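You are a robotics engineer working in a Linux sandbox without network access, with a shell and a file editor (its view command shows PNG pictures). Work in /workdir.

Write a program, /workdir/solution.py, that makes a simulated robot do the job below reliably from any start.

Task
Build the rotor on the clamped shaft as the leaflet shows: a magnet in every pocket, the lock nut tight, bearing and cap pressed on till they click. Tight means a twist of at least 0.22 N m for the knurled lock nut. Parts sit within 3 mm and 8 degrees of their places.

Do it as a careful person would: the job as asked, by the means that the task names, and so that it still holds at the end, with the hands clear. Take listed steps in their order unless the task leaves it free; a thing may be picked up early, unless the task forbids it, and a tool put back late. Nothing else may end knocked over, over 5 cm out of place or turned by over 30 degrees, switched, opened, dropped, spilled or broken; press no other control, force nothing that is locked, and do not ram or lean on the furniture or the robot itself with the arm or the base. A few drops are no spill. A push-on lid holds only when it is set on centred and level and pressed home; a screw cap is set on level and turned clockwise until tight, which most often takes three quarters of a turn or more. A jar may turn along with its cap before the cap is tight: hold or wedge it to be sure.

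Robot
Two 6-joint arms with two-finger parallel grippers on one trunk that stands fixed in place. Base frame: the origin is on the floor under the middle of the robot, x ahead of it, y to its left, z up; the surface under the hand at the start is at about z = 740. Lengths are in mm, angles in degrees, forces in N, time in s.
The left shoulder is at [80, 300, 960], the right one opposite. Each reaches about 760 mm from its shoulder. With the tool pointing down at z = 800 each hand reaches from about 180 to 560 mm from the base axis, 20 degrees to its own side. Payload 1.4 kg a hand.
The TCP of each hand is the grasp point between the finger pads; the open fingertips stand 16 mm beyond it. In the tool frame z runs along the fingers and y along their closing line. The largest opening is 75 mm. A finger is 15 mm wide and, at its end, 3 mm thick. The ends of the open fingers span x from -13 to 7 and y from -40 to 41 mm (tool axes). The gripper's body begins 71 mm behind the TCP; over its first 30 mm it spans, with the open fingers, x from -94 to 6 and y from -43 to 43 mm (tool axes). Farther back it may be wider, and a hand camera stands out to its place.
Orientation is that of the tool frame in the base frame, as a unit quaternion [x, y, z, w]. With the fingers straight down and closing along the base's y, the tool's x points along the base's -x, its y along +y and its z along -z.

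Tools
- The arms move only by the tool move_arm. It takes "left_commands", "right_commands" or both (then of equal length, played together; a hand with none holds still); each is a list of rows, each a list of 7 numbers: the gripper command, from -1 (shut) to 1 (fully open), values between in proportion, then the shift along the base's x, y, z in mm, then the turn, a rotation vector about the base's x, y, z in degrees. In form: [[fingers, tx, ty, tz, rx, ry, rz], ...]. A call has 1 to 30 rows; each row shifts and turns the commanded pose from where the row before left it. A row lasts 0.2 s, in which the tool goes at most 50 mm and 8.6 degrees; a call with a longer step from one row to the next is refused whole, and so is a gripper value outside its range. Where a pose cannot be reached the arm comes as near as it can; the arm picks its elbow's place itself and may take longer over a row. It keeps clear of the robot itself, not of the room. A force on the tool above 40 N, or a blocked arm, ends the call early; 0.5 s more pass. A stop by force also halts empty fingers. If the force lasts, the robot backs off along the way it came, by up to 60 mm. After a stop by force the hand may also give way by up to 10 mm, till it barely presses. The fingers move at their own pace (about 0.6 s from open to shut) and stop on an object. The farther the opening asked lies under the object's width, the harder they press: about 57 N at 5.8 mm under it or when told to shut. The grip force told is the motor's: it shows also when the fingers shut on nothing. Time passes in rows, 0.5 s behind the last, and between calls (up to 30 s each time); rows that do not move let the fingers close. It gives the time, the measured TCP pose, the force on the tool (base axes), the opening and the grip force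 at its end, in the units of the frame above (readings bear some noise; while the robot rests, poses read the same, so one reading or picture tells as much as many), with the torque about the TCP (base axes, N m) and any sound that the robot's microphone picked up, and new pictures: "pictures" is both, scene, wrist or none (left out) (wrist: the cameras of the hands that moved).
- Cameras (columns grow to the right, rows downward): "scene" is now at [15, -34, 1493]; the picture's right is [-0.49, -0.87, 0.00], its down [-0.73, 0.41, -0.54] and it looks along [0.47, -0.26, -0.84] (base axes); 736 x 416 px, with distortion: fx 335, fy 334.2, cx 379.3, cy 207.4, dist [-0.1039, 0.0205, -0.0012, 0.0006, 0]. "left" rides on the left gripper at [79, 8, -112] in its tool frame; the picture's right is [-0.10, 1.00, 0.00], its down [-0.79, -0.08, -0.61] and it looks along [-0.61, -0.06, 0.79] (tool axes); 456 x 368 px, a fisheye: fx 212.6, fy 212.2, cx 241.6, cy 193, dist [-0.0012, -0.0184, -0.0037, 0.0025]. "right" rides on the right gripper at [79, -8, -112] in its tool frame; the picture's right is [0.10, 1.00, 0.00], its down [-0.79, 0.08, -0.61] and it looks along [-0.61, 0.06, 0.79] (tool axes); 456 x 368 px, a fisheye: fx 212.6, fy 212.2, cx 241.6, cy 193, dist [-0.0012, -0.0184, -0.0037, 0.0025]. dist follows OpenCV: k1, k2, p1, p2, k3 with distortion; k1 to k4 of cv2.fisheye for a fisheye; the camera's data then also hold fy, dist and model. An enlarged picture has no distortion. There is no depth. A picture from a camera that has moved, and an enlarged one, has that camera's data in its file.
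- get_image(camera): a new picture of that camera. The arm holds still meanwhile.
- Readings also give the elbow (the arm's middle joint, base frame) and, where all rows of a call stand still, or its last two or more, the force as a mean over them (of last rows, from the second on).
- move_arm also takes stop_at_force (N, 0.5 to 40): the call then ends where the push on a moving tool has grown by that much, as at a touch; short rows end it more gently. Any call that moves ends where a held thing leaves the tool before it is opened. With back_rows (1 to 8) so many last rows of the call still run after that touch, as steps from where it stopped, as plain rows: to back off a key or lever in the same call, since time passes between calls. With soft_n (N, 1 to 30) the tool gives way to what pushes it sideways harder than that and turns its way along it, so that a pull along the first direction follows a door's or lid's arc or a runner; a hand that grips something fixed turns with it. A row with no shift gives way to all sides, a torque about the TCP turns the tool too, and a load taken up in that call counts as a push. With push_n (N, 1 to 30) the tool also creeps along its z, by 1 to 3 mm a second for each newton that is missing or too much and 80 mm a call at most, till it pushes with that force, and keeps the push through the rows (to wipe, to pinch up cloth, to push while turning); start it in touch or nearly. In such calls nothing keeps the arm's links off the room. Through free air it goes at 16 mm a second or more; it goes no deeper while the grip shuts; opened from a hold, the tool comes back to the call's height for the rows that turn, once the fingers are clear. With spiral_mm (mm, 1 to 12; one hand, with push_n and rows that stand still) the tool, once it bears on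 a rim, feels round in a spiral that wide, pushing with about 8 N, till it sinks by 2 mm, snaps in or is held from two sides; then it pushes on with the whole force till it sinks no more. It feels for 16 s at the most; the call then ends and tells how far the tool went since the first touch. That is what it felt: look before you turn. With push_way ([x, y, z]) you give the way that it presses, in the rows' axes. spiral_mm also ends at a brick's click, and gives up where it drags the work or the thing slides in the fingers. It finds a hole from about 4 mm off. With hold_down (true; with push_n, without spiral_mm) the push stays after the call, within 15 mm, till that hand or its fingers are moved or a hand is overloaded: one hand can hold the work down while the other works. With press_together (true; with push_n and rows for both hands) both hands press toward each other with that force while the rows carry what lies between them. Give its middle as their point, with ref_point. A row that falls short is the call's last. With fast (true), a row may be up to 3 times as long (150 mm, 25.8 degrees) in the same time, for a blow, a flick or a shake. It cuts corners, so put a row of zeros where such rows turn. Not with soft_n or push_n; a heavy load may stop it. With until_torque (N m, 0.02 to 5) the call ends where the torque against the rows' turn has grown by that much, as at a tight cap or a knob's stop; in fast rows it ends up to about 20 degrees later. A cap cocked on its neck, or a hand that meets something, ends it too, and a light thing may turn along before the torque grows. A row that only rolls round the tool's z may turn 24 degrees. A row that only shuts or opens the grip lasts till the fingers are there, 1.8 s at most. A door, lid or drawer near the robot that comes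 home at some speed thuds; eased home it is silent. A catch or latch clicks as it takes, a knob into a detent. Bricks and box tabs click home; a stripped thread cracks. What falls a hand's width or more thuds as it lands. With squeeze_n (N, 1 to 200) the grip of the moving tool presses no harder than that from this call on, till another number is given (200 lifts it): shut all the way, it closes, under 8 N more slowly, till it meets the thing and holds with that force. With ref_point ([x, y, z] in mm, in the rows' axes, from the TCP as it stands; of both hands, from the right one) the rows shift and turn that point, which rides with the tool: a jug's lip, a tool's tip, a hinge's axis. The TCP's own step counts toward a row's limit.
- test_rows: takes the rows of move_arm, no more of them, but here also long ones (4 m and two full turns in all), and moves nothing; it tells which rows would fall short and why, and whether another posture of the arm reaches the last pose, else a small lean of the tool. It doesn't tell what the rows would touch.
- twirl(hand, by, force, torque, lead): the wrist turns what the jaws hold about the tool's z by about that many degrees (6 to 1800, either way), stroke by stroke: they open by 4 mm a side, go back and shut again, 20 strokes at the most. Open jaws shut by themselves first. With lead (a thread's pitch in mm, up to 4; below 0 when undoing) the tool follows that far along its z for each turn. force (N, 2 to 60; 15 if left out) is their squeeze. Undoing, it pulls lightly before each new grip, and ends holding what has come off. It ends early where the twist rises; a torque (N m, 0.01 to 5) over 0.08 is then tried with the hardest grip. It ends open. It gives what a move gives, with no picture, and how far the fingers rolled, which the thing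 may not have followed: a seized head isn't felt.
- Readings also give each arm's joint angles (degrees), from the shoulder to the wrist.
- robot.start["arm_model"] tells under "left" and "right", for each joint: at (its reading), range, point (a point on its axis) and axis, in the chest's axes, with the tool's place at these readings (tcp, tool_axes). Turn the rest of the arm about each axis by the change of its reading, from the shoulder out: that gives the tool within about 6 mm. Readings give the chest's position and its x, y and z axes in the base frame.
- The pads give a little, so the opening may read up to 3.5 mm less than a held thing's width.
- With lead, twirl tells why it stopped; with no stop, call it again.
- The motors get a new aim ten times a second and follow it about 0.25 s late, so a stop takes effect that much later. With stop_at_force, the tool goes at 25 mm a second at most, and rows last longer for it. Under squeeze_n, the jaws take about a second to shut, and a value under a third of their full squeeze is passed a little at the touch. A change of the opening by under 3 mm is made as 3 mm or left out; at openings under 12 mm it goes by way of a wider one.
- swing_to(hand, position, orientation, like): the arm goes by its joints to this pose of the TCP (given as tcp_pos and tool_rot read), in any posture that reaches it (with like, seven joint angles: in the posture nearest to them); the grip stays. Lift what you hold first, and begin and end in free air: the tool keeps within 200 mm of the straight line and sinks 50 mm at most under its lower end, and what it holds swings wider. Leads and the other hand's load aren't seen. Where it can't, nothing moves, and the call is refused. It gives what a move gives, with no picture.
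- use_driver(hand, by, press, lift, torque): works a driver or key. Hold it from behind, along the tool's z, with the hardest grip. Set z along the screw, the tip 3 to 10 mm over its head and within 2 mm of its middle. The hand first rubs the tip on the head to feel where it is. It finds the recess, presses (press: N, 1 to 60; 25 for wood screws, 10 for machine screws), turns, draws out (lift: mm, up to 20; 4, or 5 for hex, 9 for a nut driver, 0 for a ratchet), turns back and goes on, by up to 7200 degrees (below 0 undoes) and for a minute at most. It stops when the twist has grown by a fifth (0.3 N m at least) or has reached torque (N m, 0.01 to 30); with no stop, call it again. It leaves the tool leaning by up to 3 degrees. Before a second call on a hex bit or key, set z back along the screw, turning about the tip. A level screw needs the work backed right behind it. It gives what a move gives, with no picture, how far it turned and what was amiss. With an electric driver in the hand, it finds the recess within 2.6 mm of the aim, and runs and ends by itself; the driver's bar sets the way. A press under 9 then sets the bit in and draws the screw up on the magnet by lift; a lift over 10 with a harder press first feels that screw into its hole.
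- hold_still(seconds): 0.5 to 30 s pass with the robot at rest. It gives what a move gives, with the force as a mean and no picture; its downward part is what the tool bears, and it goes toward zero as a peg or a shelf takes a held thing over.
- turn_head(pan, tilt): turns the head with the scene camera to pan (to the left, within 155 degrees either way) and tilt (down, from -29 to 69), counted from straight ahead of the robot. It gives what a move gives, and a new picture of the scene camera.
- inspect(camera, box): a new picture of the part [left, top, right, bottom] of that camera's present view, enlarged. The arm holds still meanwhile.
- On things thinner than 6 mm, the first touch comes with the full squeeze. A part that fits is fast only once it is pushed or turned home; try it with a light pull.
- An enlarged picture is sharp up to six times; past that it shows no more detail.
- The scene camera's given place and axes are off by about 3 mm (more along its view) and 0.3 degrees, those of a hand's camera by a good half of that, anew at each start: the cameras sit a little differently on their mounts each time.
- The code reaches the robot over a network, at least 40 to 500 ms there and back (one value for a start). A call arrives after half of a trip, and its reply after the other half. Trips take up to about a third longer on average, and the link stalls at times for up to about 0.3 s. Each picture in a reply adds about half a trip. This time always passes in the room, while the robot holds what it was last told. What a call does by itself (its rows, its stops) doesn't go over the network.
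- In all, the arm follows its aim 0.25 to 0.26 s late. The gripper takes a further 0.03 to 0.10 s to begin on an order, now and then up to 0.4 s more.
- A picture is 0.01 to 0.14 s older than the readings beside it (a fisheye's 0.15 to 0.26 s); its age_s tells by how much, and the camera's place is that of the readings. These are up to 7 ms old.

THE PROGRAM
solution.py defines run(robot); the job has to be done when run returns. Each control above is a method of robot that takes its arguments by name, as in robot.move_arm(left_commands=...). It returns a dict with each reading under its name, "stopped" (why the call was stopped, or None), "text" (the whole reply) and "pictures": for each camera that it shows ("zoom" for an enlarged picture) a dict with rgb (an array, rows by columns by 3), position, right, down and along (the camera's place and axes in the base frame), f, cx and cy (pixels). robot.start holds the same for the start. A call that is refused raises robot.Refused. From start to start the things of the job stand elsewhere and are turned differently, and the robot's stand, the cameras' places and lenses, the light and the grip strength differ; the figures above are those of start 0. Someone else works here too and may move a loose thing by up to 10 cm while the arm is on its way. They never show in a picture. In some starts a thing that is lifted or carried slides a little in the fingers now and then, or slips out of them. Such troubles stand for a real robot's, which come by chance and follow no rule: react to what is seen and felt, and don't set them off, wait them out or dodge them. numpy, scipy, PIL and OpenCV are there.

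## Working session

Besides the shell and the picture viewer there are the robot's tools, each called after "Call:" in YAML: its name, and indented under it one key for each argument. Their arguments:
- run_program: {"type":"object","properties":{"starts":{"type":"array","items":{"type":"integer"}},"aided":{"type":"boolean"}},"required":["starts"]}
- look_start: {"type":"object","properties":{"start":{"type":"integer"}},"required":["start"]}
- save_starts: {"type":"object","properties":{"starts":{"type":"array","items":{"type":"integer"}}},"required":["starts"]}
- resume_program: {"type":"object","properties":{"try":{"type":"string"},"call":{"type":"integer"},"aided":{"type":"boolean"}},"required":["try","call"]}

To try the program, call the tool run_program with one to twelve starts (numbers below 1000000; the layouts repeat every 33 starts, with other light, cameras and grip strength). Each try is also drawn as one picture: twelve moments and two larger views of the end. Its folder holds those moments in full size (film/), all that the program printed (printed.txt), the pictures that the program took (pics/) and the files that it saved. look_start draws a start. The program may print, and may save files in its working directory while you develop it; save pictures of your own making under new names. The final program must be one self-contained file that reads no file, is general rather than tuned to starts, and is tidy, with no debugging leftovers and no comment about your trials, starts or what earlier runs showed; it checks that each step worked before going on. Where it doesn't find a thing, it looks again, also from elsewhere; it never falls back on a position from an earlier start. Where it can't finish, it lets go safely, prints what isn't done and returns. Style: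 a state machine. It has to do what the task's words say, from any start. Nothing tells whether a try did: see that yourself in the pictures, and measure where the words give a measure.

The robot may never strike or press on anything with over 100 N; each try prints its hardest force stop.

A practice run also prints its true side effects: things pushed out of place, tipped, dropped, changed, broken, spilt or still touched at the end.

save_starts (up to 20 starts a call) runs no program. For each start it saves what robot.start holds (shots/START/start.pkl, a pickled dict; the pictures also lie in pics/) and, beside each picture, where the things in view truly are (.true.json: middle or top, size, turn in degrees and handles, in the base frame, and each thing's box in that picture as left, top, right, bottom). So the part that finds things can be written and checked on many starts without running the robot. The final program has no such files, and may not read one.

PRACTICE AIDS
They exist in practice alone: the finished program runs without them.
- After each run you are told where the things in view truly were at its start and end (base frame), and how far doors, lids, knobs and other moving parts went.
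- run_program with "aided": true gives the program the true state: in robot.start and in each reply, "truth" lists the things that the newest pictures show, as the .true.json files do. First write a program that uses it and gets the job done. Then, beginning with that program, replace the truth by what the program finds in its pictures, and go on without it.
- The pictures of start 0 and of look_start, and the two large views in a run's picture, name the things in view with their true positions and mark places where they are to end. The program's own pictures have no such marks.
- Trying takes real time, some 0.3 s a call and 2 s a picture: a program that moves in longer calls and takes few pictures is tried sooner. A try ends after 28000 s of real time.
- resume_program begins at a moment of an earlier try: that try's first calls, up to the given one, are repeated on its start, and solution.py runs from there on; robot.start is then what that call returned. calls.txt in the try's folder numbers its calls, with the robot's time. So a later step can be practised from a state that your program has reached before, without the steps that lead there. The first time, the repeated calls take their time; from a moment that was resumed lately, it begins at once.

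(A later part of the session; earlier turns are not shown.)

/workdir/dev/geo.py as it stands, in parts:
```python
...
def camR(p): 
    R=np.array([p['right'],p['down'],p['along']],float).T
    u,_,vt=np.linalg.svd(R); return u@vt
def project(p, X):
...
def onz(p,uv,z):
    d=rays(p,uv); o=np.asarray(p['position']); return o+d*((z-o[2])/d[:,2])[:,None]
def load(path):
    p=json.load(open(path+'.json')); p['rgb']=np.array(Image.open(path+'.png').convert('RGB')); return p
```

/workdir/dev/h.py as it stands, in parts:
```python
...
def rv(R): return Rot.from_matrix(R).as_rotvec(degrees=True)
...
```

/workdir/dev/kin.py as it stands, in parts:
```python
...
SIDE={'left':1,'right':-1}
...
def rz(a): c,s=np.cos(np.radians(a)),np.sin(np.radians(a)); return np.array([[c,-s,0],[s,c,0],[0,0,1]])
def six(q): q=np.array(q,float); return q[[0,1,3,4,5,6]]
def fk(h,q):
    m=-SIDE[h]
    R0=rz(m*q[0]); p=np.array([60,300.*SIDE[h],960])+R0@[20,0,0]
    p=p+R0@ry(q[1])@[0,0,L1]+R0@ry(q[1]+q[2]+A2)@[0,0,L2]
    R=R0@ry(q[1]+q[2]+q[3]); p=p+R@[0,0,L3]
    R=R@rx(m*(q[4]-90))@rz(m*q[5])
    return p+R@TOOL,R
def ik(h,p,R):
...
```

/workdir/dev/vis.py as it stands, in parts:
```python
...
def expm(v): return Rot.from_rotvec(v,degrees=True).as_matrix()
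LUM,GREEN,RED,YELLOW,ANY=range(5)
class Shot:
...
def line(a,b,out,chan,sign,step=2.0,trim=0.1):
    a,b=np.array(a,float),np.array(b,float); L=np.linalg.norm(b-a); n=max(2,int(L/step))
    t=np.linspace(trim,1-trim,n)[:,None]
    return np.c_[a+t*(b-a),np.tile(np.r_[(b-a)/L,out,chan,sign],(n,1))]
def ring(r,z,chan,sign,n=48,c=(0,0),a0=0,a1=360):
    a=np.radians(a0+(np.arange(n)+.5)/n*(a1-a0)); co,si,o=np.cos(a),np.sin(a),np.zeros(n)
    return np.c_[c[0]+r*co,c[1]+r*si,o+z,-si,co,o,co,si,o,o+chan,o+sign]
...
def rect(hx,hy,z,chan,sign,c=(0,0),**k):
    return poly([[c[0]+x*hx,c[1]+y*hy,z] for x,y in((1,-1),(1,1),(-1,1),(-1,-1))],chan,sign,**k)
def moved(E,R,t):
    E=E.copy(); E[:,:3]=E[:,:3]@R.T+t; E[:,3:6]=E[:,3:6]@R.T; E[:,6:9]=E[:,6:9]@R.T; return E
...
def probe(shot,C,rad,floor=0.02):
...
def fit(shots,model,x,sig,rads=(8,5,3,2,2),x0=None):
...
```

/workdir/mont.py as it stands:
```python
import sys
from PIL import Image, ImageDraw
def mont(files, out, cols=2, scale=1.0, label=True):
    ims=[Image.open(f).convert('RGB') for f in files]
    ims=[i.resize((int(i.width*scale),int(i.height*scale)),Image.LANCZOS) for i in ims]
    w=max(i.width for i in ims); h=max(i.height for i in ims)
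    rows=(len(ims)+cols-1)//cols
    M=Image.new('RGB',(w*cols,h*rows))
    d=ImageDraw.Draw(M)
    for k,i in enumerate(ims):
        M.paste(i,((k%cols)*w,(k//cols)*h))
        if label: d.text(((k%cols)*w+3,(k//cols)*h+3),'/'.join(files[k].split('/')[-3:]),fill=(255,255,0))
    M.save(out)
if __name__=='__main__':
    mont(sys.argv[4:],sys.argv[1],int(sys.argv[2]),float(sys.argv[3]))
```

View /tmp/m3.png

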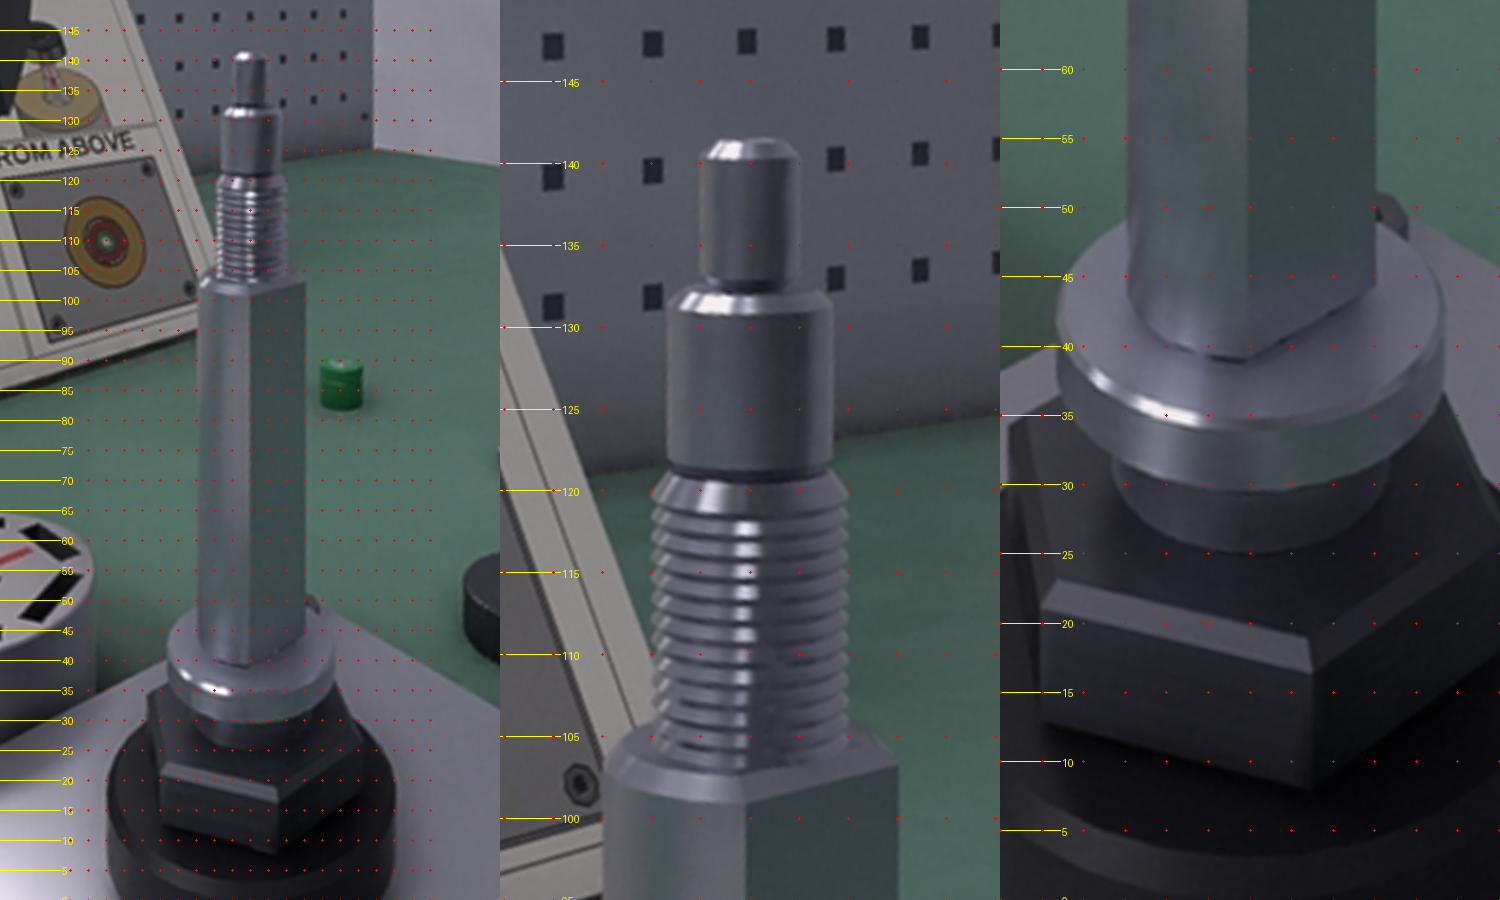

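```bash
cd /workdir
cat > /tmp/t.py <<'EOF'
import sys,pickle; sys.path.insert(0,'/workdir/dev')
from h import *; from vis import *; from geo import *
from PIL import ImageDraw
def top(p,uv,z,half,n=450):
    c=onz(p,[uv],z)[0]; k=n/2/half
    a,b=np.meshgrid((np.arange(n)-n/2)/k,(np.arange(n)-n/2)/k)
    U=project(p,c+np.c_[-b.ravel(),-a.ravel(),0*a.ravel()]).reshape(n,n,2).astype(np.float32)
    return cv2.remap(p['rgb'],U[...,0],U[...,1],cv2.INTER_CUBIC),k,c
def radial(p,uv,z,rmax,ringr,chan,sign):
    sh=Shot(p); c=onz(p,[uv],z)[0]
    def m(x): return [moved(ring(x[2],0,chan,sign,60),sh.R.T,sh.R.T@(c+[x[0],x[1],0]-sh.o))]
    x,inl,_=fit([sh],m,[0,0,ringr],[3,3,3],(10,6,3,2)); c=c+[x[0],x[1],0]; print('centre',c,'r',x[2],inl.mean())
    r=np.arange(0,rmax,.05)
    for name,angs in(('far',np.arange(-40,40,2)),('near',np.arange(140,220,2))):
        a=np.radians(angs); X=c+np.stack([np.outer(np.cos(a),r),np.outer(np.sin(a),r),0*np.outer(a,r)],-1).reshape(-1,3)
        U=project(p,X).reshape(len(a),len(r),2).astype(np.float32); pr=cv2.remap(sh.ch,U[...,0],U[...,1],cv2.INTER_LINEAR).mean(0)
        g=np.gradient(pr,axis=0)/.05; mg=np.linalg.norm(g[:,:3],axis=1)
        print('  ',name,[(round(r[i],2),g[i].round(1).tolist()) for i in range(1,len(r)-1) if mg[i]>mg[i-1] and mg[i]>=mg[i+1] and mg[i]>.3])
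R='runs/003_start14/pics/00%d_zoom'
print('nut'); radial(load(R%3),(372,196),752,18,6.3,LUM,1)
print('bearing'); radial(load(R%4),(373,203),749,17,12.3,RED,-1)
print('cap'); radial(load(R%5),(371,189),754,10,3.5,LUM,-1)
print('disc'); radial(load(R%6),(370,198),762,31,28,YELLOW,-1)
p=load(R%2); sh=Shot(p)
def core(x):
    E=[moved(rect(x[4],x[5],0,LUM,1,(x[3],0),step=1),rz(60*k),0) for k in range(6)]
    E+=[ring(x[6],0,LUM,1,30,a0=50,a1=310),line([x[7],-5,0],[x[7],5,0],[1,0,0],LUM,1,1),rect(x[9],x[10],0,RED,-1,(x[8],0),step=1),ring(x[11],0,GREEN,1,30,a0=150,a1=330)]
    return [moved(moved(np.vstack(E),rz(x[2]),[x[0],x[1],766]),sh.R.T,-sh.R.T@sh.o)]
x,inl,_=fit([sh],core,[313,-70.2,121,22.2,2.8,9.4,9.3,6.7,13,4.5,1.5,29],[3,3,5]+[1]*9,(8,5,3,2)); print('core',x,inl.mean())
p=load('runs/003_start14/pics/001_zoom')
print(onz(p,[[278,325],[457,320],[458,343],[279,347]],750)-onz(p,[[219,138],[501,132],[220,338],[515,332]],753).mean(0))
p=load(R%7); print('mag top',onz(p,[[153,177],[255,143],[259,157],[158,193],[416,90],[516,56],[521,71],[421,106]],772))
EOF
python3 /tmp/t.py
```

```text
nut
centre [ 465.32 -125.65  752.  ] r 6.619443501180106 0.8666666666666667
   far [(np.float64(6.0), [0.6000000238418579, -0.4000000059604645, 0.30000001192092896, 0.0]), (np.float64(6.7), [0.6000000238418579, -0.0, 0.0, 0.10000000149011612]), (np.float64(15.35), [0.20000000298023224, 0.6000000238418579, -0.4000000059604645, 0.10000000149011612])]
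   near [(np.float64(6.55), [0.699999988079071, -0.6000000238418579, 0.4000000059604645, -0.10000000149011612]), (np.float64(15.4), [-0.6000000238418579, 0.20000000298023224, -0.10000000149011612, -0.0]), (np.float64(15.6), [-0.5, 0.30000001192092896, -0.20000000298023224, -0.0]), (np.float64(15.75), [-0.5, 0.30000001192092896, -0.20000000298023224, -0.0]), (np.float64(15.95), [-0.30000001192092896, 0.5, -0.30000001192092896, 0.0]), (np.float64(16.05), [-0.30000001192092896, 0.5, -0.30000001192092896, 0.0])]
bearing
centre [ 391.86 -121.74  749.  ] r 12.540779088012778 1.0
   far [(np.float64(0.55), [0.5, -0.20000000298023224, 0.10000000149011612, -0.10000000149011612]), (np.float64(0.7), [0.5, -0.20000000298023224, 0.10000000149011612, -0.0]), (np.float64(4.95), [0.800000011920929, -0.5, 0.4000000059604645, 0.0]), (np.float64(7.45), [-0.5, -1.7999999523162842, 1.600000023841858, 0.6000000238418579]), (np.float64(12.55), [0.30000001192092896, 1.899999976158142, -1.600000023841858, -0.6000000238418579]), (np.float64(15.0), [-0.4000000059604645, 0.6000000238418579, -0.4000000059604645, 0.10000000149011612])]
   near [(np.float64(4.9), [1.2999999523162842, -0.6000000238418579, 0.4000000059604645, -0.0]), (np.float64(7.4), [-0.20000000298023224, -1.899999976158142, 1.600000023841858, 0.699999988079071]), (np.float64(12.55), [0.5, 2.0, -1.7000000476837158, -0.6000000238418579]), (np.float64(15.0), [-0.5, 0.6000000238418579, -0.4000000059604645, 0.0])]
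cap
centre [ 593.52 -196.25  754.  ] r 3.924916481835622 1.0
   far [(np.float64(4.1), [-1.100000023841858, 2.4000000953674316, -1.7000000476837158, 0.10000000149011612]), (np.float64(7.4), [0.20000000298023224, -1.399999976158142, 0.8999999761581421, -0.10000000149011612])]
   near [(np.float64(4.2), [-0.800000011920929, 2.200000047683716, -1.5, 0.10000000149011612]), (np.float64(7.65), [-0.20000000298023224, 0.20000000298023224, -0.20000000298023224, -0.0]), (np.float64(8.7), [-0.6000000238418579, 0.5, -0.4000000059604645, -0.10000000149011612]), (np.float64(9.3), [0.0, -0.30000001192092896, 0.20000000298023224, 0.0])]
disc
centre [ 473.17 -268.33  762.  ] r 28.80160296298622 0.8666666666666667
   far [(np.float64(6.15), [-1.100000023841858, -0.0, 0.10000000149011612, 0.30000001192092896]), (np.float64(9.15), [0.5, 0.0, -0.0, 0.10000000149011612]), (np.float64(10.15), [0.699999988079071, -0.0, -0.0, -0.10000000149011612]), (np.float64(28.75), [-0.30000001192092896, 0.4000000059604645, -0.699999988079071, -0.8999999761581421])]
   near [(np.float64(7.9), [-0.5, 0.0, -0.0, 0.0]), (np.float64(8.1), [-0.6000000238418579, 0.0, -0.0, -0.0]), (np.float64(9.6), [0.699999988079071, 0.10000000149011612, 0.20000000298023224, 0.800000011920929]), (np.float64(28.25), [-0.6000000238418579, 0.10000000149011612, 0.0, 0.10000000149011612])]Traceback (most recent call last):
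  File "/tmp/t.py", line 29, in <module>
    x,inl,_=fit([sh],core,[313,-70.2,121,22.2,2.8,9.4,9.3,6.7,13,4.5,1.5,29],[3,3,5]+[1]*9,(8,5,3,2)); print('core',x,inl.mean())
            ~~~^^^^^^^^^^^^^^^^^^^^^^^^^^^^^^^^^^^^^^^^^^^^^^^^^^^^^^^^^^^^^^^^^^^^^^^^^^^^^^^^^^^^^^
  File "/workdir/dev/vis.py", line 72, in fit
    w0=np.concatenate([o[2] for o in obs]); r=res(x); J=np.stack([(res(x+1e-3*e)-r)/1e-3 for e in np.eye(len(x))],1); dx=np.zeros(len(x))
                                                                   ~~~^^^^^^^^^^
  File "/workdir/dev/vis.py", line 71, in res
    def res(x): return np.concatenate([((s.px(C[:,:3])-o[0])*o[1]).sum(1) for s,C,o in zip(shots,model(x),obs)])
                                         ~~~~~~~~~~~~~^~~~~
ValueError: operands could not be broadcast together with shapes (368,2) (370,2) 
```

```bash
cd /workdir; sed -i 's/n=max(2,int(L\/step))/n=max(2,int(L\/step+.37))/' dev/vis.py; sed -i "/^print('nut')/d;/^print('bearing')/d;/^print('cap')/d;/^print('disc')/d;s/,step=1)/,step=99)/g" /tmp/t.py; sed -i 's/n=max(2,int(L\/step+.37))/n=max(2,int(L\/step+.37)) if step<50 else 10/' dev/vis.py; python3 /tmp/t.py
```

```text
core [313.1  -70.1  121.23  22.3    2.78   9.28   9.2    6.71  12.99   4.41   1.41  28.78] 0.9914285714285714
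[[-34.64  31.    -3.  ]
 [-34.4  -31.29  -3.  ]
 [-43.47 -31.15  -3.  ]
 [-43.31  30.81  -3.  ]]
mag top [[399.27 228.73 772.  ]
 [405.36 212.07 772.  ]
 [402.63 211.1  772.  ]
 [396.17 227.53 772.  ]
 [414.93 185.49 772.  ]
 [421.15 168.84 772.  ]
 [418.17 167.75 772.  ]
 [411.78 184.36 772.  ]]
```

```bash
cd /workdir; cat > dev/t_bundle.py <<'EOF'
import sys,pickle; sys.path.insert(0,'/workdir/dev')
from h import *; from vis import *
D=pickle.load(open('/tmp/pl.pkl','rb'))
SOCK=np.vstack([ring(2.1,13,LUM,1,12,(x*41,y*51)) for x in(1,-1) for y in(1,-1)])
LABEL=rect(4.5,31.2,10,LUM,0,(39,0),step=3)
CORE=np.vstack([moved(rect(2.8,9.35,26,LUM,1,(22.3,0),step=3),rz(60*k),0) for k in range(6)])
BEAR=np.vstack([ring(12.5,9,RED,-1,24),ring(7.45,9,RED,1,16)])
OBJ=[[SOCK,np.array([455,-30.2,180.])],[CORE,np.array([313.9,-73.3,121.2])],[CORE,np.array([535,-18,-90.])],[BEAR,np.array([392.7,-124.9,0])]]
def world(objs): return np.vstack([moved(E,rz(p[2]),[p[0],p[1],740]) for E,p in objs])
def tocam(sh,C,x):
    C=moved(C,sh.R.T,-sh.R.T@sh.o); piv=np.array([0,0,140.]); Dm=expm(x[3:6]); return moved(C,Dm,piv-Dm@piv+x[:3])
shots=[Shot(d[2]) for d in D]; X=[d[4].copy() for d in D]
for i,sh in enumerate(shots): X[i][:3]-=sh.R.T@[0.8,-3.3,0]
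for it in range(3):
    W=world(OBJ); I=[]
    for i,sh in enumerate(shots):
        X[i],inl,cov=fit([sh],lambda x:[tocam(sh,W,x)],X[i],[8,8,8,4,4,4],(6,4,3,2,2) if it==0 else (2,2)); I.append((inl.sum(),*np.sqrt(np.diag(cov))))
    for k in (1,2,3):
        OBJ[k][1],inl,_=fit(shots,lambda p:[tocam(sh,world([(OBJ[k][0],p)]),x) for sh,x in zip(shots,X)],OBJ[k][1],[2,2,2],(3,2)); print(k,OBJ[k][1],inl.mean())
print(np.median(I,0),np.min(I,0),np.max(I,0))
out=[]
for d,sh,x,q in zip(D,shots,X,I):
    Dm=expm(x[3:6]); piv=np.array([0,0,140.]); t=piv-Dm@piv+x[:3]
    Rt=sh.R@Dm.T; ot=sh.o-Rt@t
    out.append((d[0],d[1],sh.R,sh.o,Rt,ot,six(d[3][d[1]+'_joint angles']),q))
pickle.dump(out,open('/tmp/bun.pkl','wb'))
EOF
python3 dev/t_bundle.py; cat > /tmp/t.py <<'EOF'
import sys,pickle; sys.path.insert(0,'/workdir/dev')
from h import *; from vis import *
D=pickle.load(open('/tmp/bun.pkl','rb'))
def mount(h):
    sg=SIDE[h]; M=np.array([[-.098*sg,.995,0],[-.787,-.077*sg,-.612],[-.609,-.06*sg,.791]]).T; u,_,v=np.linalg.svd(M); return u@v,np.array([79.1,7.8*sg,-112.8])
for run,h,R,o,Rt,ot,q,I in D[:48:2]:
    M,t=mount(h); T=Rt@M.T; p=ot-T@t; T0=R@M.T; p0=o-T0@t; qt=ik(h,p,T)
    print(h,q.round(0),'dq',None if qt is None else (qt-q).round(1),'dp',(p-p0).round(1),'dR',rv(T@T0.T).round(1),'tool',rv(T0.T@T).round(1),I[0])
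EOF
python3 /tmp/t.py
```

```text
1 [313.81 -73.3  121.28] 0.3513454861111111
2 [535.01 -18.03 -89.93] 0.8721788194444444
3 [ 392.71 -124.91    0.  ] 0.9661458333333334
1 [313.76 -73.3  121.29] 0.3513454861111111
2 [535.02 -18.05 -89.92] 0.8714192708333334
3 [ 392.71 -124.91    0.  ] 0.9661458333333334
1 [313.71 -73.3  121.3 ] 0.3516710069444444
2 [535.04 -18.06 -89.92] 0.8702256944444444
3 [ 392.7  -124.92    0.01] 0.9661458333333334
[198.     0.93   0.66   0.58   0.25   0.23   0.21] [136.     0.51   0.46   0.32   0.18   0.13   0.09] [280.     2.07   1.48   1.96   0.54   0.48   0.39]
right [ 37.  33.  69.  69.  90. -24.] dq [-1.1  1.9 -2.2  2.6 -0.4 -0.8] dp [ 2.2 -7.5 -2.9] dR [-1.1  2.  -0.3] tool [-1.2  1.9  0.4] 193
right [28. 24. 90. 40. 87. 59.] dq [-0.7  2.1 -2.8  3.4 -0.1 -0.9] dp [ 0.9 -5.8 -5.4] dR [-1.4  2.3  0.1] tool [ 2.3  1.3 -0. ] 205
right [ 43.  40.  62.  67.  92. -29.] dq [-1.   1.5 -1.8  2.5  0.  -0.7] dp [ 1.8 -8.9 -3.9] dR [-1.6  1.6 -0.4] tool [-1.   2.1  0.2] 196
right [ 35.  49.  46.  76.  90. -14.] dq [-1.   2.1 -3.1  3.  -0.2 -0.6] dp [ 1.  -8.  -3.1] dR [-1.1  1.8 -0.4] tool [-0.6  2.   0.4] 185
right [ 34.  48.  48.  76.  90. -58.] dq [-0.6  3.7 -6.3  5.  -0.2 -0.6] dp [ 0.8 -4.6 -3.2] dR [-1.4  2.3 -0. ] tool [-2.4  1.3  0. ] 202
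right [37. 44. 55. 74. 90. 22.] dq [-0.9  2.4 -3.6  3.4  0.1 -0.5] dp [ 2.4 -7.3 -2.1] dR [-1.4  1.7 -0.4] tool [1.  2.  0.4] 160
right [ 34.  35.  70.  54.  90. -48.] dq [-0.7  2.5 -3.4  3.7 -0.3 -0.6] dp [ 0.7 -6.1 -5.2] dR [-1.5  2.4 -0.2] tool [-2.1  1.8  0.2] 216
right [ 30.  48.  43.  74.  89. -13.] dq [-0.9  2.4 -3.7  3.4 -0.3 -0.5] dp [-0.8 -6.4 -3.3] dR [-0.9  1.9 -0.1] tool [-0.6  2.   0.2] 215
right [31. 59. 28. 79. 89. 27.] dq [-0.5  3.4 -3.3  4.7  0.1 -0.7] dp [ -7.5 -10.4 -14.6] dR [-2.4  3.8  0.1] tool [ 2.1  3.9 -0.1] 168
right [ 36.  47.  50.  66.  90. -16.] dq [-1.   1.5 -2.1  2.6 -0.3 -0.6] dp [ 0.5 -8.9 -3.9] dR [-1.   1.7 -0.3] tool [-0.6  1.9  0.4] 185
right [34. 28. 83. 58. 90. 97.] dq [-1.   2.  -2.5  3.   0.3 -0.7] dp [ 2.1 -8.1 -4.8] dR [-1.7  1.9 -0.3] tool [ 2.5 -0.7  0.2] 200
right [31. 19. 93. 38. 88. 27.] dq [-0.8  2.  -2.5  3.1 -0.3 -0.9] dp [ 0.9 -6.  -5. ] dR [-1.4  2.2  0.2] tool [ 1.2  2.4 -0.1] 193
left [37. 42. 56. 75. 90. 69.] dq [ 2.3 -0.5  1.6 -3.   4.  -4.5] dp [-2.2 -6.1 -5.3] dR [ 2.6 -4.2 -6.3] tool [ 0.3 -4.1  6.9] 160
left [ 47.  37.  70.  61.  91. -57.] dq [ 2.6 -0.2  1.3 -3.1  3.7 -4.3] dp [  0.9 -14.2   1.1] dR [ 1.7 -4.7 -6. ] tool [-3.5  1.5  6.8] 229
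left [40. 40. 62. 63. 90. 26.] dq [ 2.3  0.   0.9 -2.8  3.6 -4.9] dp [ 1.1 -7.6 -3.8] dR [ 2.6 -4.4 -6.3] tool [-1.9 -2.9  7.4] 174
left [ 44.  36.  71.  45.  92. -60.] dq [ 2.5 -0.6  2.  -3.5  4.  -4.6] dp [ -0.9 -12.6   4.5] dR [ 2.9 -5.4 -4.6] tool [-3.3  1.4  6.7] 236
left [ 45.  43.  60.  61.  92. -11.] dq [ 2.5 -0.6  1.9 -3.6  4.1 -4.5] dp [ 1.4 -9.6 -1. ] dR [ 2.3 -5.2 -5.6] tool [-3.8 -1.5  6.8] 176
left [31. 22. 91. 42. 86. 88.] dq [ 2.2 -0.4  1.3 -2.7  3.7 -5. ] dp [-3.6 -6.3 -3.9] dR [ 3.6 -4.6 -5.2] tool [ 1.6 -2.8  7.1] 172
left [30. 44. 57. 63. 88. 56.] dq [ 2.6 -0.9  1.7 -2.8  4.4 -4.6] dp [-3.  -7.2 -3.4] dR [ 3.7 -4.5 -5.8] tool [-0.6 -4.   7.2] 170
left [37. 38. 69. 50. 89. 74.] dq [ 2.6 -0.3  1.2 -2.7  4.4 -4.8] dp [-4.7 -8.5 -4.1] dR [ 3.6 -5.1 -5.3] tool [ 0.7 -3.8  7.3] 156
left [ 42.  53.  41.  65.  91. -36.] dq [ 2.7 -1.9  4.2 -4.7  4.  -4.6] dp [ -1.6 -13.2   2.3] dR [ 2.6 -5.3 -5.5] tool [-3.9 -0.1  7.1] 280
left [ 45.  26.  89.  48.  92. -91.] dq [ 2.8 -0.5  1.5 -3.2  3.7 -4.2] dp [ -1.  -14.7   3. ] dR [ 2.  -4.8 -5.7] tool [-2.1  3.   6.8] 235
left [34. 44. 53. 72. 89. 58.] dq [ 2.7 -0.9  2.2 -3.2  4.2 -4.5] dp [-3.7 -7.5 -4.6] dR [ 3.1 -4.4 -6.2] tool [-0.5 -4.1  7.1] 154
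left [ 50.  32.  78.  49.  94. -54.] dq [ 2.7 -0.2  1.2 -3.2  4.1 -4.4] dp [ -0.3 -13.5   2.9] dR [ 2.2 -5.2 -5.2] tool [-3.6  1.3  6.7] 261
```

```bash
cd /workdir; cat > /tmp/t.py <<'EOF'
import sys,pickle; sys.path.insert(0,'/workdir/dev')
from h import *; from vis import *
from scipy.optimize import least_squares
D=pickle.load(open('/tmp/bun.pkl','rb'))
def mount(h):
    sg=SIDE[h]; M=np.array([[-.098*sg,.995,0],[-.787,-.077*sg,-.612],[-.609,-.06*sg,.791]]).T; u,_,v=np.linalg.svd(M); return u@v,np.array([79.1,7.8*sg,-112.8])
for run0 in ('006_start14','006_start47'):
 for h0 in ('right','left'):
  V=[d for d in D if d[0]==run0 and d[1]==h0]; M,t=mount(h0)
  Q=[]
  for d in V:
    T0=d[2]@M.T; Q.append(ik(h0,d[3]-T0@t,T0))
  Q=np.array(Q); dirs=np.sign(np.diff(Q,axis=0,prepend=Q[:1]))
  P=np.array([455,-30.2,753.])
  for mode in (0,1,2,3):
    def res(x):
        out=[]
        for d,q,sg in zip(V,Q,dirs):
            s1,s2,s3=np.sin(np.radians([q[1],q[1]+q[2]+A2,q[1]+q[2]+q[3]]))
            dq=x[:6].copy()
            if mode>=2: dq+=np.array([0,x[12]*s1+x[13]*s3,x[14]*s2+x[15]*s3,x[16]*s3,0,0])
            if mode>=3: dq+=x[17:23]*sg
            p,T=fk(h0,q+dq); o=p+T@(t+(x[6:9] if mode else 0)); R=T@M@(expm(x[9:12]) if mode else np.eye(3))
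            out.append(np.r_[(P-o)@R-(P-d[5])@d[4],rv(R.T@d[4])*2])
        return np.r_[np.ravel(out),x[6:9]/4,x[9:12]/.4,x[12:]/5]
    r=least_squares(res,np.zeros(23),loss='soft_l1',f_scale=0.7); E=r.fun[:6*len(V)].reshape(-1,6); E[:,3:]/=2
    print(run0,h0,mode,'mad',np.median(np.abs(E),0)*1.5,'x',r.x[:[6,12,17,23][mode]].round(1))
EOF
python3 /tmp/t.py
```

```text
006_start14 right 0 mad [1.49 2.28 1.28 0.35 0.41 0.34] x [-0.8  1.4 -1.5  2.4 -0.1 -0.5]
006_start14 right 1 mad [1.53 1.5  0.91 0.39 0.3  0.29] x [-0.9  1.9 -1.3  1.7 -0.1 -0.6 -0.9  0.5 -5.4 -0.   0.1  0.1]
006_start14 right 2 mad [1.27 1.14 1.06 0.29 0.34 0.21] x [-0.9  2.7 -1.1  2.7 -0.  -0.6 -0.5  0.6 -1.7 -0.1  0.1  0.1 -0.8 -1.1 -1.5  1.5 -0.1]
006_start14 right 3 mad [0.71 0.73 0.49 0.27 0.19 0.25] x [-0.8  2.7 -0.5  2.3 -0.1 -0.6 -0.5  0.4 -4.2 -0.1  0.1  0.  -0.7 -0.3 -1.7  0.3  0.2 -0.1  0.   0.1  0.   0.1 -0. ]
006_start14 left 0 mad [1.27 1.14 1.32 0.33 0.37 0.12] x [ 2.5 -0.3  1.1 -2.7  3.9 -4.8]
006_start14 left 1 mad [0.94 0.61 0.75 0.33 0.27 0.16] x [ 2.4 -0.3  0.9 -2.3  3.7 -4.9 -0.3 -0.6  1.8 -0.2  0.2  0.2]
006_start14 left 2 mad [0.48 0.47 0.78 0.28 0.22 0.17] x [ 2.4 -1.7  0.4 -2.1  3.7 -4.8 -0.9 -0.7  6.6 -0.2  0.2  0.2  0.8  0.3  0.8 -0.1  0.7]
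006_start14 left 3 mad [0.65 0.63 0.79 0.25 0.17 0.15] x [ 2.4 -1.5  0.6 -2.3  3.7 -4.9 -1.1 -0.6  4.7 -0.2  0.2  0.2  0.8  0.4  0.7 -0.1  0.5 -0.1 -0.  -0.1 -0.   0.  -0. ]
006_start47 right 0 mad [1.56 2.3  0.69 0.16 0.27 0.17] x [-0.8  1.5 -1.2  1.8  0.1 -0.2]
006_start47 right 1 mad [1.51 1.6  0.86 0.19 0.21 0.15] x [-0.9  1.6 -1.   1.6  0.1 -0.3 -0.9  0.2 -1.5  0.   0.   0. ]
006_start47 right 2 mad [1.48 1.22 0.85 0.18 0.13 0.15] x [-0.9  2.2  0.9  2.2  0.1 -0.3 -0.7  0.5  0.3 -0.   0.   0.  -0.7 -0.5 -2.8  1.1 -0.3]
006_start47 right 3 mad [0.68 0.53 0.56 0.11 0.13 0.12] x [-0.9  2.2  1.2  1.9  0.  -0.3 -0.8  0.4 -1.3 -0.1 -0.  -0.  -0.6  0.1 -2.7  0.2 -0.1 -0.1 -0.1 -0.1 -0.   0.  -0. ]
006_start47 left 0 mad [1.07 0.95 0.68 0.23 0.31 0.12] x [ 2.6 -0.6  1.2 -2.4  3.9 -4.7]
006_start47 left 1 mad [1.08 0.93 0.56 0.26 0.29 0.14] x [ 2.5 -0.4  1.  -2.3  3.8 -4.7  0.9 -0.9  0.  -0.2  0.1  0.1]
006_start47 left 2 mad [0.61 0.58 0.45 0.23 0.21 0.13] x [ 2.6 -2.1  0.4 -2.3  3.8 -4.7  0.3 -1.   4.9 -0.1  0.2  0.2  1.   0.7  1.1 -0.6  1.1]
006_start47 left 3 mad [0.56 0.53 0.52 0.25 0.22 0.16] x [ 2.6 -1.9  0.6 -2.4  3.7 -4.7 -0.  -0.9  3.2 -0.1  0.2  0.1  1.   0.6  1.  -0.3  0.7 -0.1 -0.  -0.1 -0.  -0.   0. ]
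```

```bash
cd /workdir
cat > /tmp/t.py <<'EOF'
import sys,pickle,glob; sys.path.insert(0,'/workdir/dev')
from h import *; from vis import *
for h in('left','right'):
    A=[];B=[]
    for run in ('006_start14','006_start47'):
        for tag,cmd,r,rd in pickle.load(open(f'runs/{run}/log.pkl','rb')):
            if tag=='view_'+h:
                c=r['pictures']['zoom']; Rr=Rot.from_quat(rd[h+'_tool_rot']).as_matrix()
                A.append((c['position']-rd[h+'_tcp_pos'])@Rr); B.append(Rr.T@camR(c))
    print(h,np.mean(A,0),np.std(A,0),Rot.from_matrix(B).mean().as_euler('ZYZ',degrees=True),np.mean(B,0).T.round(4).tolist())
D=pickle.load(open('/tmp/bun.pkl','rb')); P=pickle.load(open('/tmp/pl.pkl','rb'))
res={}
for d,p in zip(D,P):
    sh=Shot(p[2]); Rt,ot=d[4],d[5]; S=np.array([455,-30.2,740]); Y=rz(180)
    cl=(ot-S)@Y
    def test(name,E,rad=4):
        C=moved(moved(E,Y,S),Rt.T,-Rt.T@ot); t,n,w=probe(sh,C,rad); u=sh.px(C[:,:3])
        C2=C.copy(); C2[:,:3]+=C[:,6:9]; k=((sh.px(C2[:,:3])-u)*n).sum(1)
        res.setdefault(name,[]).extend(zip(((t-u)*n).sum(1)/k,w))
    for k,(a,b) in enumerate(((50,60),(60,50),(50,60),(60,50))):
        c=cl@rz(90*k); out=c[0]-a
        if out>20: 
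            test('near bottom',moved(line([a,-b,0],[a,b,0],[1,0,0],GREEN,1,4),rz(90*k),0)); test('near bottom lum',moved(line([a,-b,0],[a,b,0],[1,0,0],LUM,0,4),rz(90*k),0))
            test('near top lum',moved(line([a-2,-b,10],[a-2,b,10],[1,0,0],LUM,0,4),rz(90*k),0),2)
        elif out<-20:
            test('far G %d'%(-out/c[2]*3),moved(line([a,-b,8],[a,b,8],[1,0,0],GREEN,1,4),rz(90*k),0)); test('far L %d'%(-out/c[2]*3),moved(line([a,-b,8],[a,b,8],[1,0,0],LUM,-1,4),rz(90*k),0))
    az=np.degrees(np.arctan2(cl[1],cl[0]))
    for z in (10,): test('collar near z10',ring(24,z,LUM,1,12,a0=az-50,a1=az+50))
    test('collar side z20',np.vstack([ring(24,20,LUM,1,6,a0=az+s*100,a1=az+s*135) for s in(1,-1)]))
    test('label x',np.vstack([line([39+4.5*s,-31,10],[39+4.5*s,31,10],[s,0,0],LUM,0,3) for s in(1,-1)]),2)
    test('sock',np.vstack([ring(2.1,13,LUM,1,12,(x*41,y*51)) for x in(1,-1) for y in(1,-1)]),2)
    for r,z0,z1 in((9,55,100),(6,108,119),(5,123,130),(3,134,140)):
        for s in(1,-1):
            a=np.radians(az)+s*np.arccos(r/np.hypot(*cl[:2])); o=np.array([np.cos(a),np.sin(a),0])
            if r==9 and o[0]*9>6.5: continue
            test('sil %d %d'%(r,s),line(o*r+[0,0,z0],o*r+[0,0,z1],o,ANY,0,2),4)
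for k in sorted(res):
    a=np.array(res[k]); g=a[a[:,1]>0,0]; print('%-16s n %5d found %.2f  q10 %.2f q25 %.2f med %.2f q75 %.2f q90 %.2f'%(k,len(a),len(g)/len(a),*np.percentile(g,[10,25,50,75,90])))
EOF
python3 /tmp/t.py
```

```text
left [  78.78    7.63 -112.65] [0.55 0.48 0.25] [-174.45   37.75  -89.99] [[-0.0969, 0.9953, -0.0002], [-0.787, -0.0767, -0.6122], [-0.6093, -0.0592, 0.7907]]
right [  78.9    -7.78 -112.83] [0.51 0.55 0.65] [174.43  37.7  -90.06] [[0.0979, 0.9952, 0.0006], [-0.7874, 0.0778, -0.6115], [-0.6086, 0.0594, 0.7913]]
collar near z10  n  1152 found 0.99  q10 -2.04 q25 -0.82 med -0.48 q75 1.08 q90 1.74
collar side z20  n  1152 found 1.00  q10 -0.46 q25 -0.34 med -0.23 q75 -0.11 q90 -0.04
far G 0          n  2945 found 0.97  q10 -0.39 q25 -0.25 med -0.07 q75 0.14 q90 0.37
far G 1          n  3185 found 0.82  q10 -0.09 q25 0.05 med 0.27 q75 0.58 q90 1.12
far G 2          n   580 found 0.71  q10 0.21 q25 0.44 med 0.75 q75 1.23 q90 1.74
far L 0          n  2945 found 1.00  q10 -1.07 q25 -0.94 med -0.74 q75 -0.50 q90 -0.16
far L 1          n  3185 found 0.91  q10 -0.57 q25 -0.42 med -0.22 q75 0.05 q90 0.46
far L 2          n   580 found 0.82  q10 -0.18 q25 0.01 med 0.17 q75 0.54 q90 0.89
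label x          n  4032 found 0.87  q10 -0.20 q25 -0.07 med 0.09 q75 0.19 q90 0.25
near bottom      n  2560 found 0.82  q10 -1.92 q25 -1.48 med -0.88 q75 -0.60 q90 -0.43
near bottom lum  n  2560 found 0.97  q10 -1.84 q25 -1.39 med -0.77 q75 -0.48 q90 1.41
near top lum     n  2560 found 0.93  q10 0.44 q25 0.50 med 0.55 q75 0.61 q90 0.71
sil 3 -1         n   288 found 0.99  q10 -0.82 q25 -0.43 med -0.01 q75 0.42 q90 1.04
sil 3 1          n   288 found 1.00  q10 -0.84 q25 -0.47 med -0.09 q75 0.33 q90 0.88
sil 5 -1         n   288 found 0.99  q10 -0.73 q25 -0.33 med -0.05 q75 0.38 q90 0.87
sil 5 1          n   288 found 1.00  q10 -0.85 q25 -0.53 med -0.14 q75 0.24 q90 0.68
sil 6 -1         n   480 found 0.99  q10 -0.62 q25 -0.29 med 0.08 q75 0.46 q90 0.97
sil 6 1          n   480 found 1.00  q10 -0.59 q25 -0.33 med 0.09 q75 0.58 q90 1.21
sil 9 -1         n  1540 found 0.98  q10 -0.54 q25 -0.32 med -0.02 q75 0.23 q90 0.55
sil 9 1          n  1672 found 0.99  q10 -0.72 q25 -0.49 med -0.24 q75 -0.01 q90 0.26
sock             n  4608 found 0.97  q10 -0.44 q25 -0.25 med -0.10 q75 -0.01 q90 0.07
```

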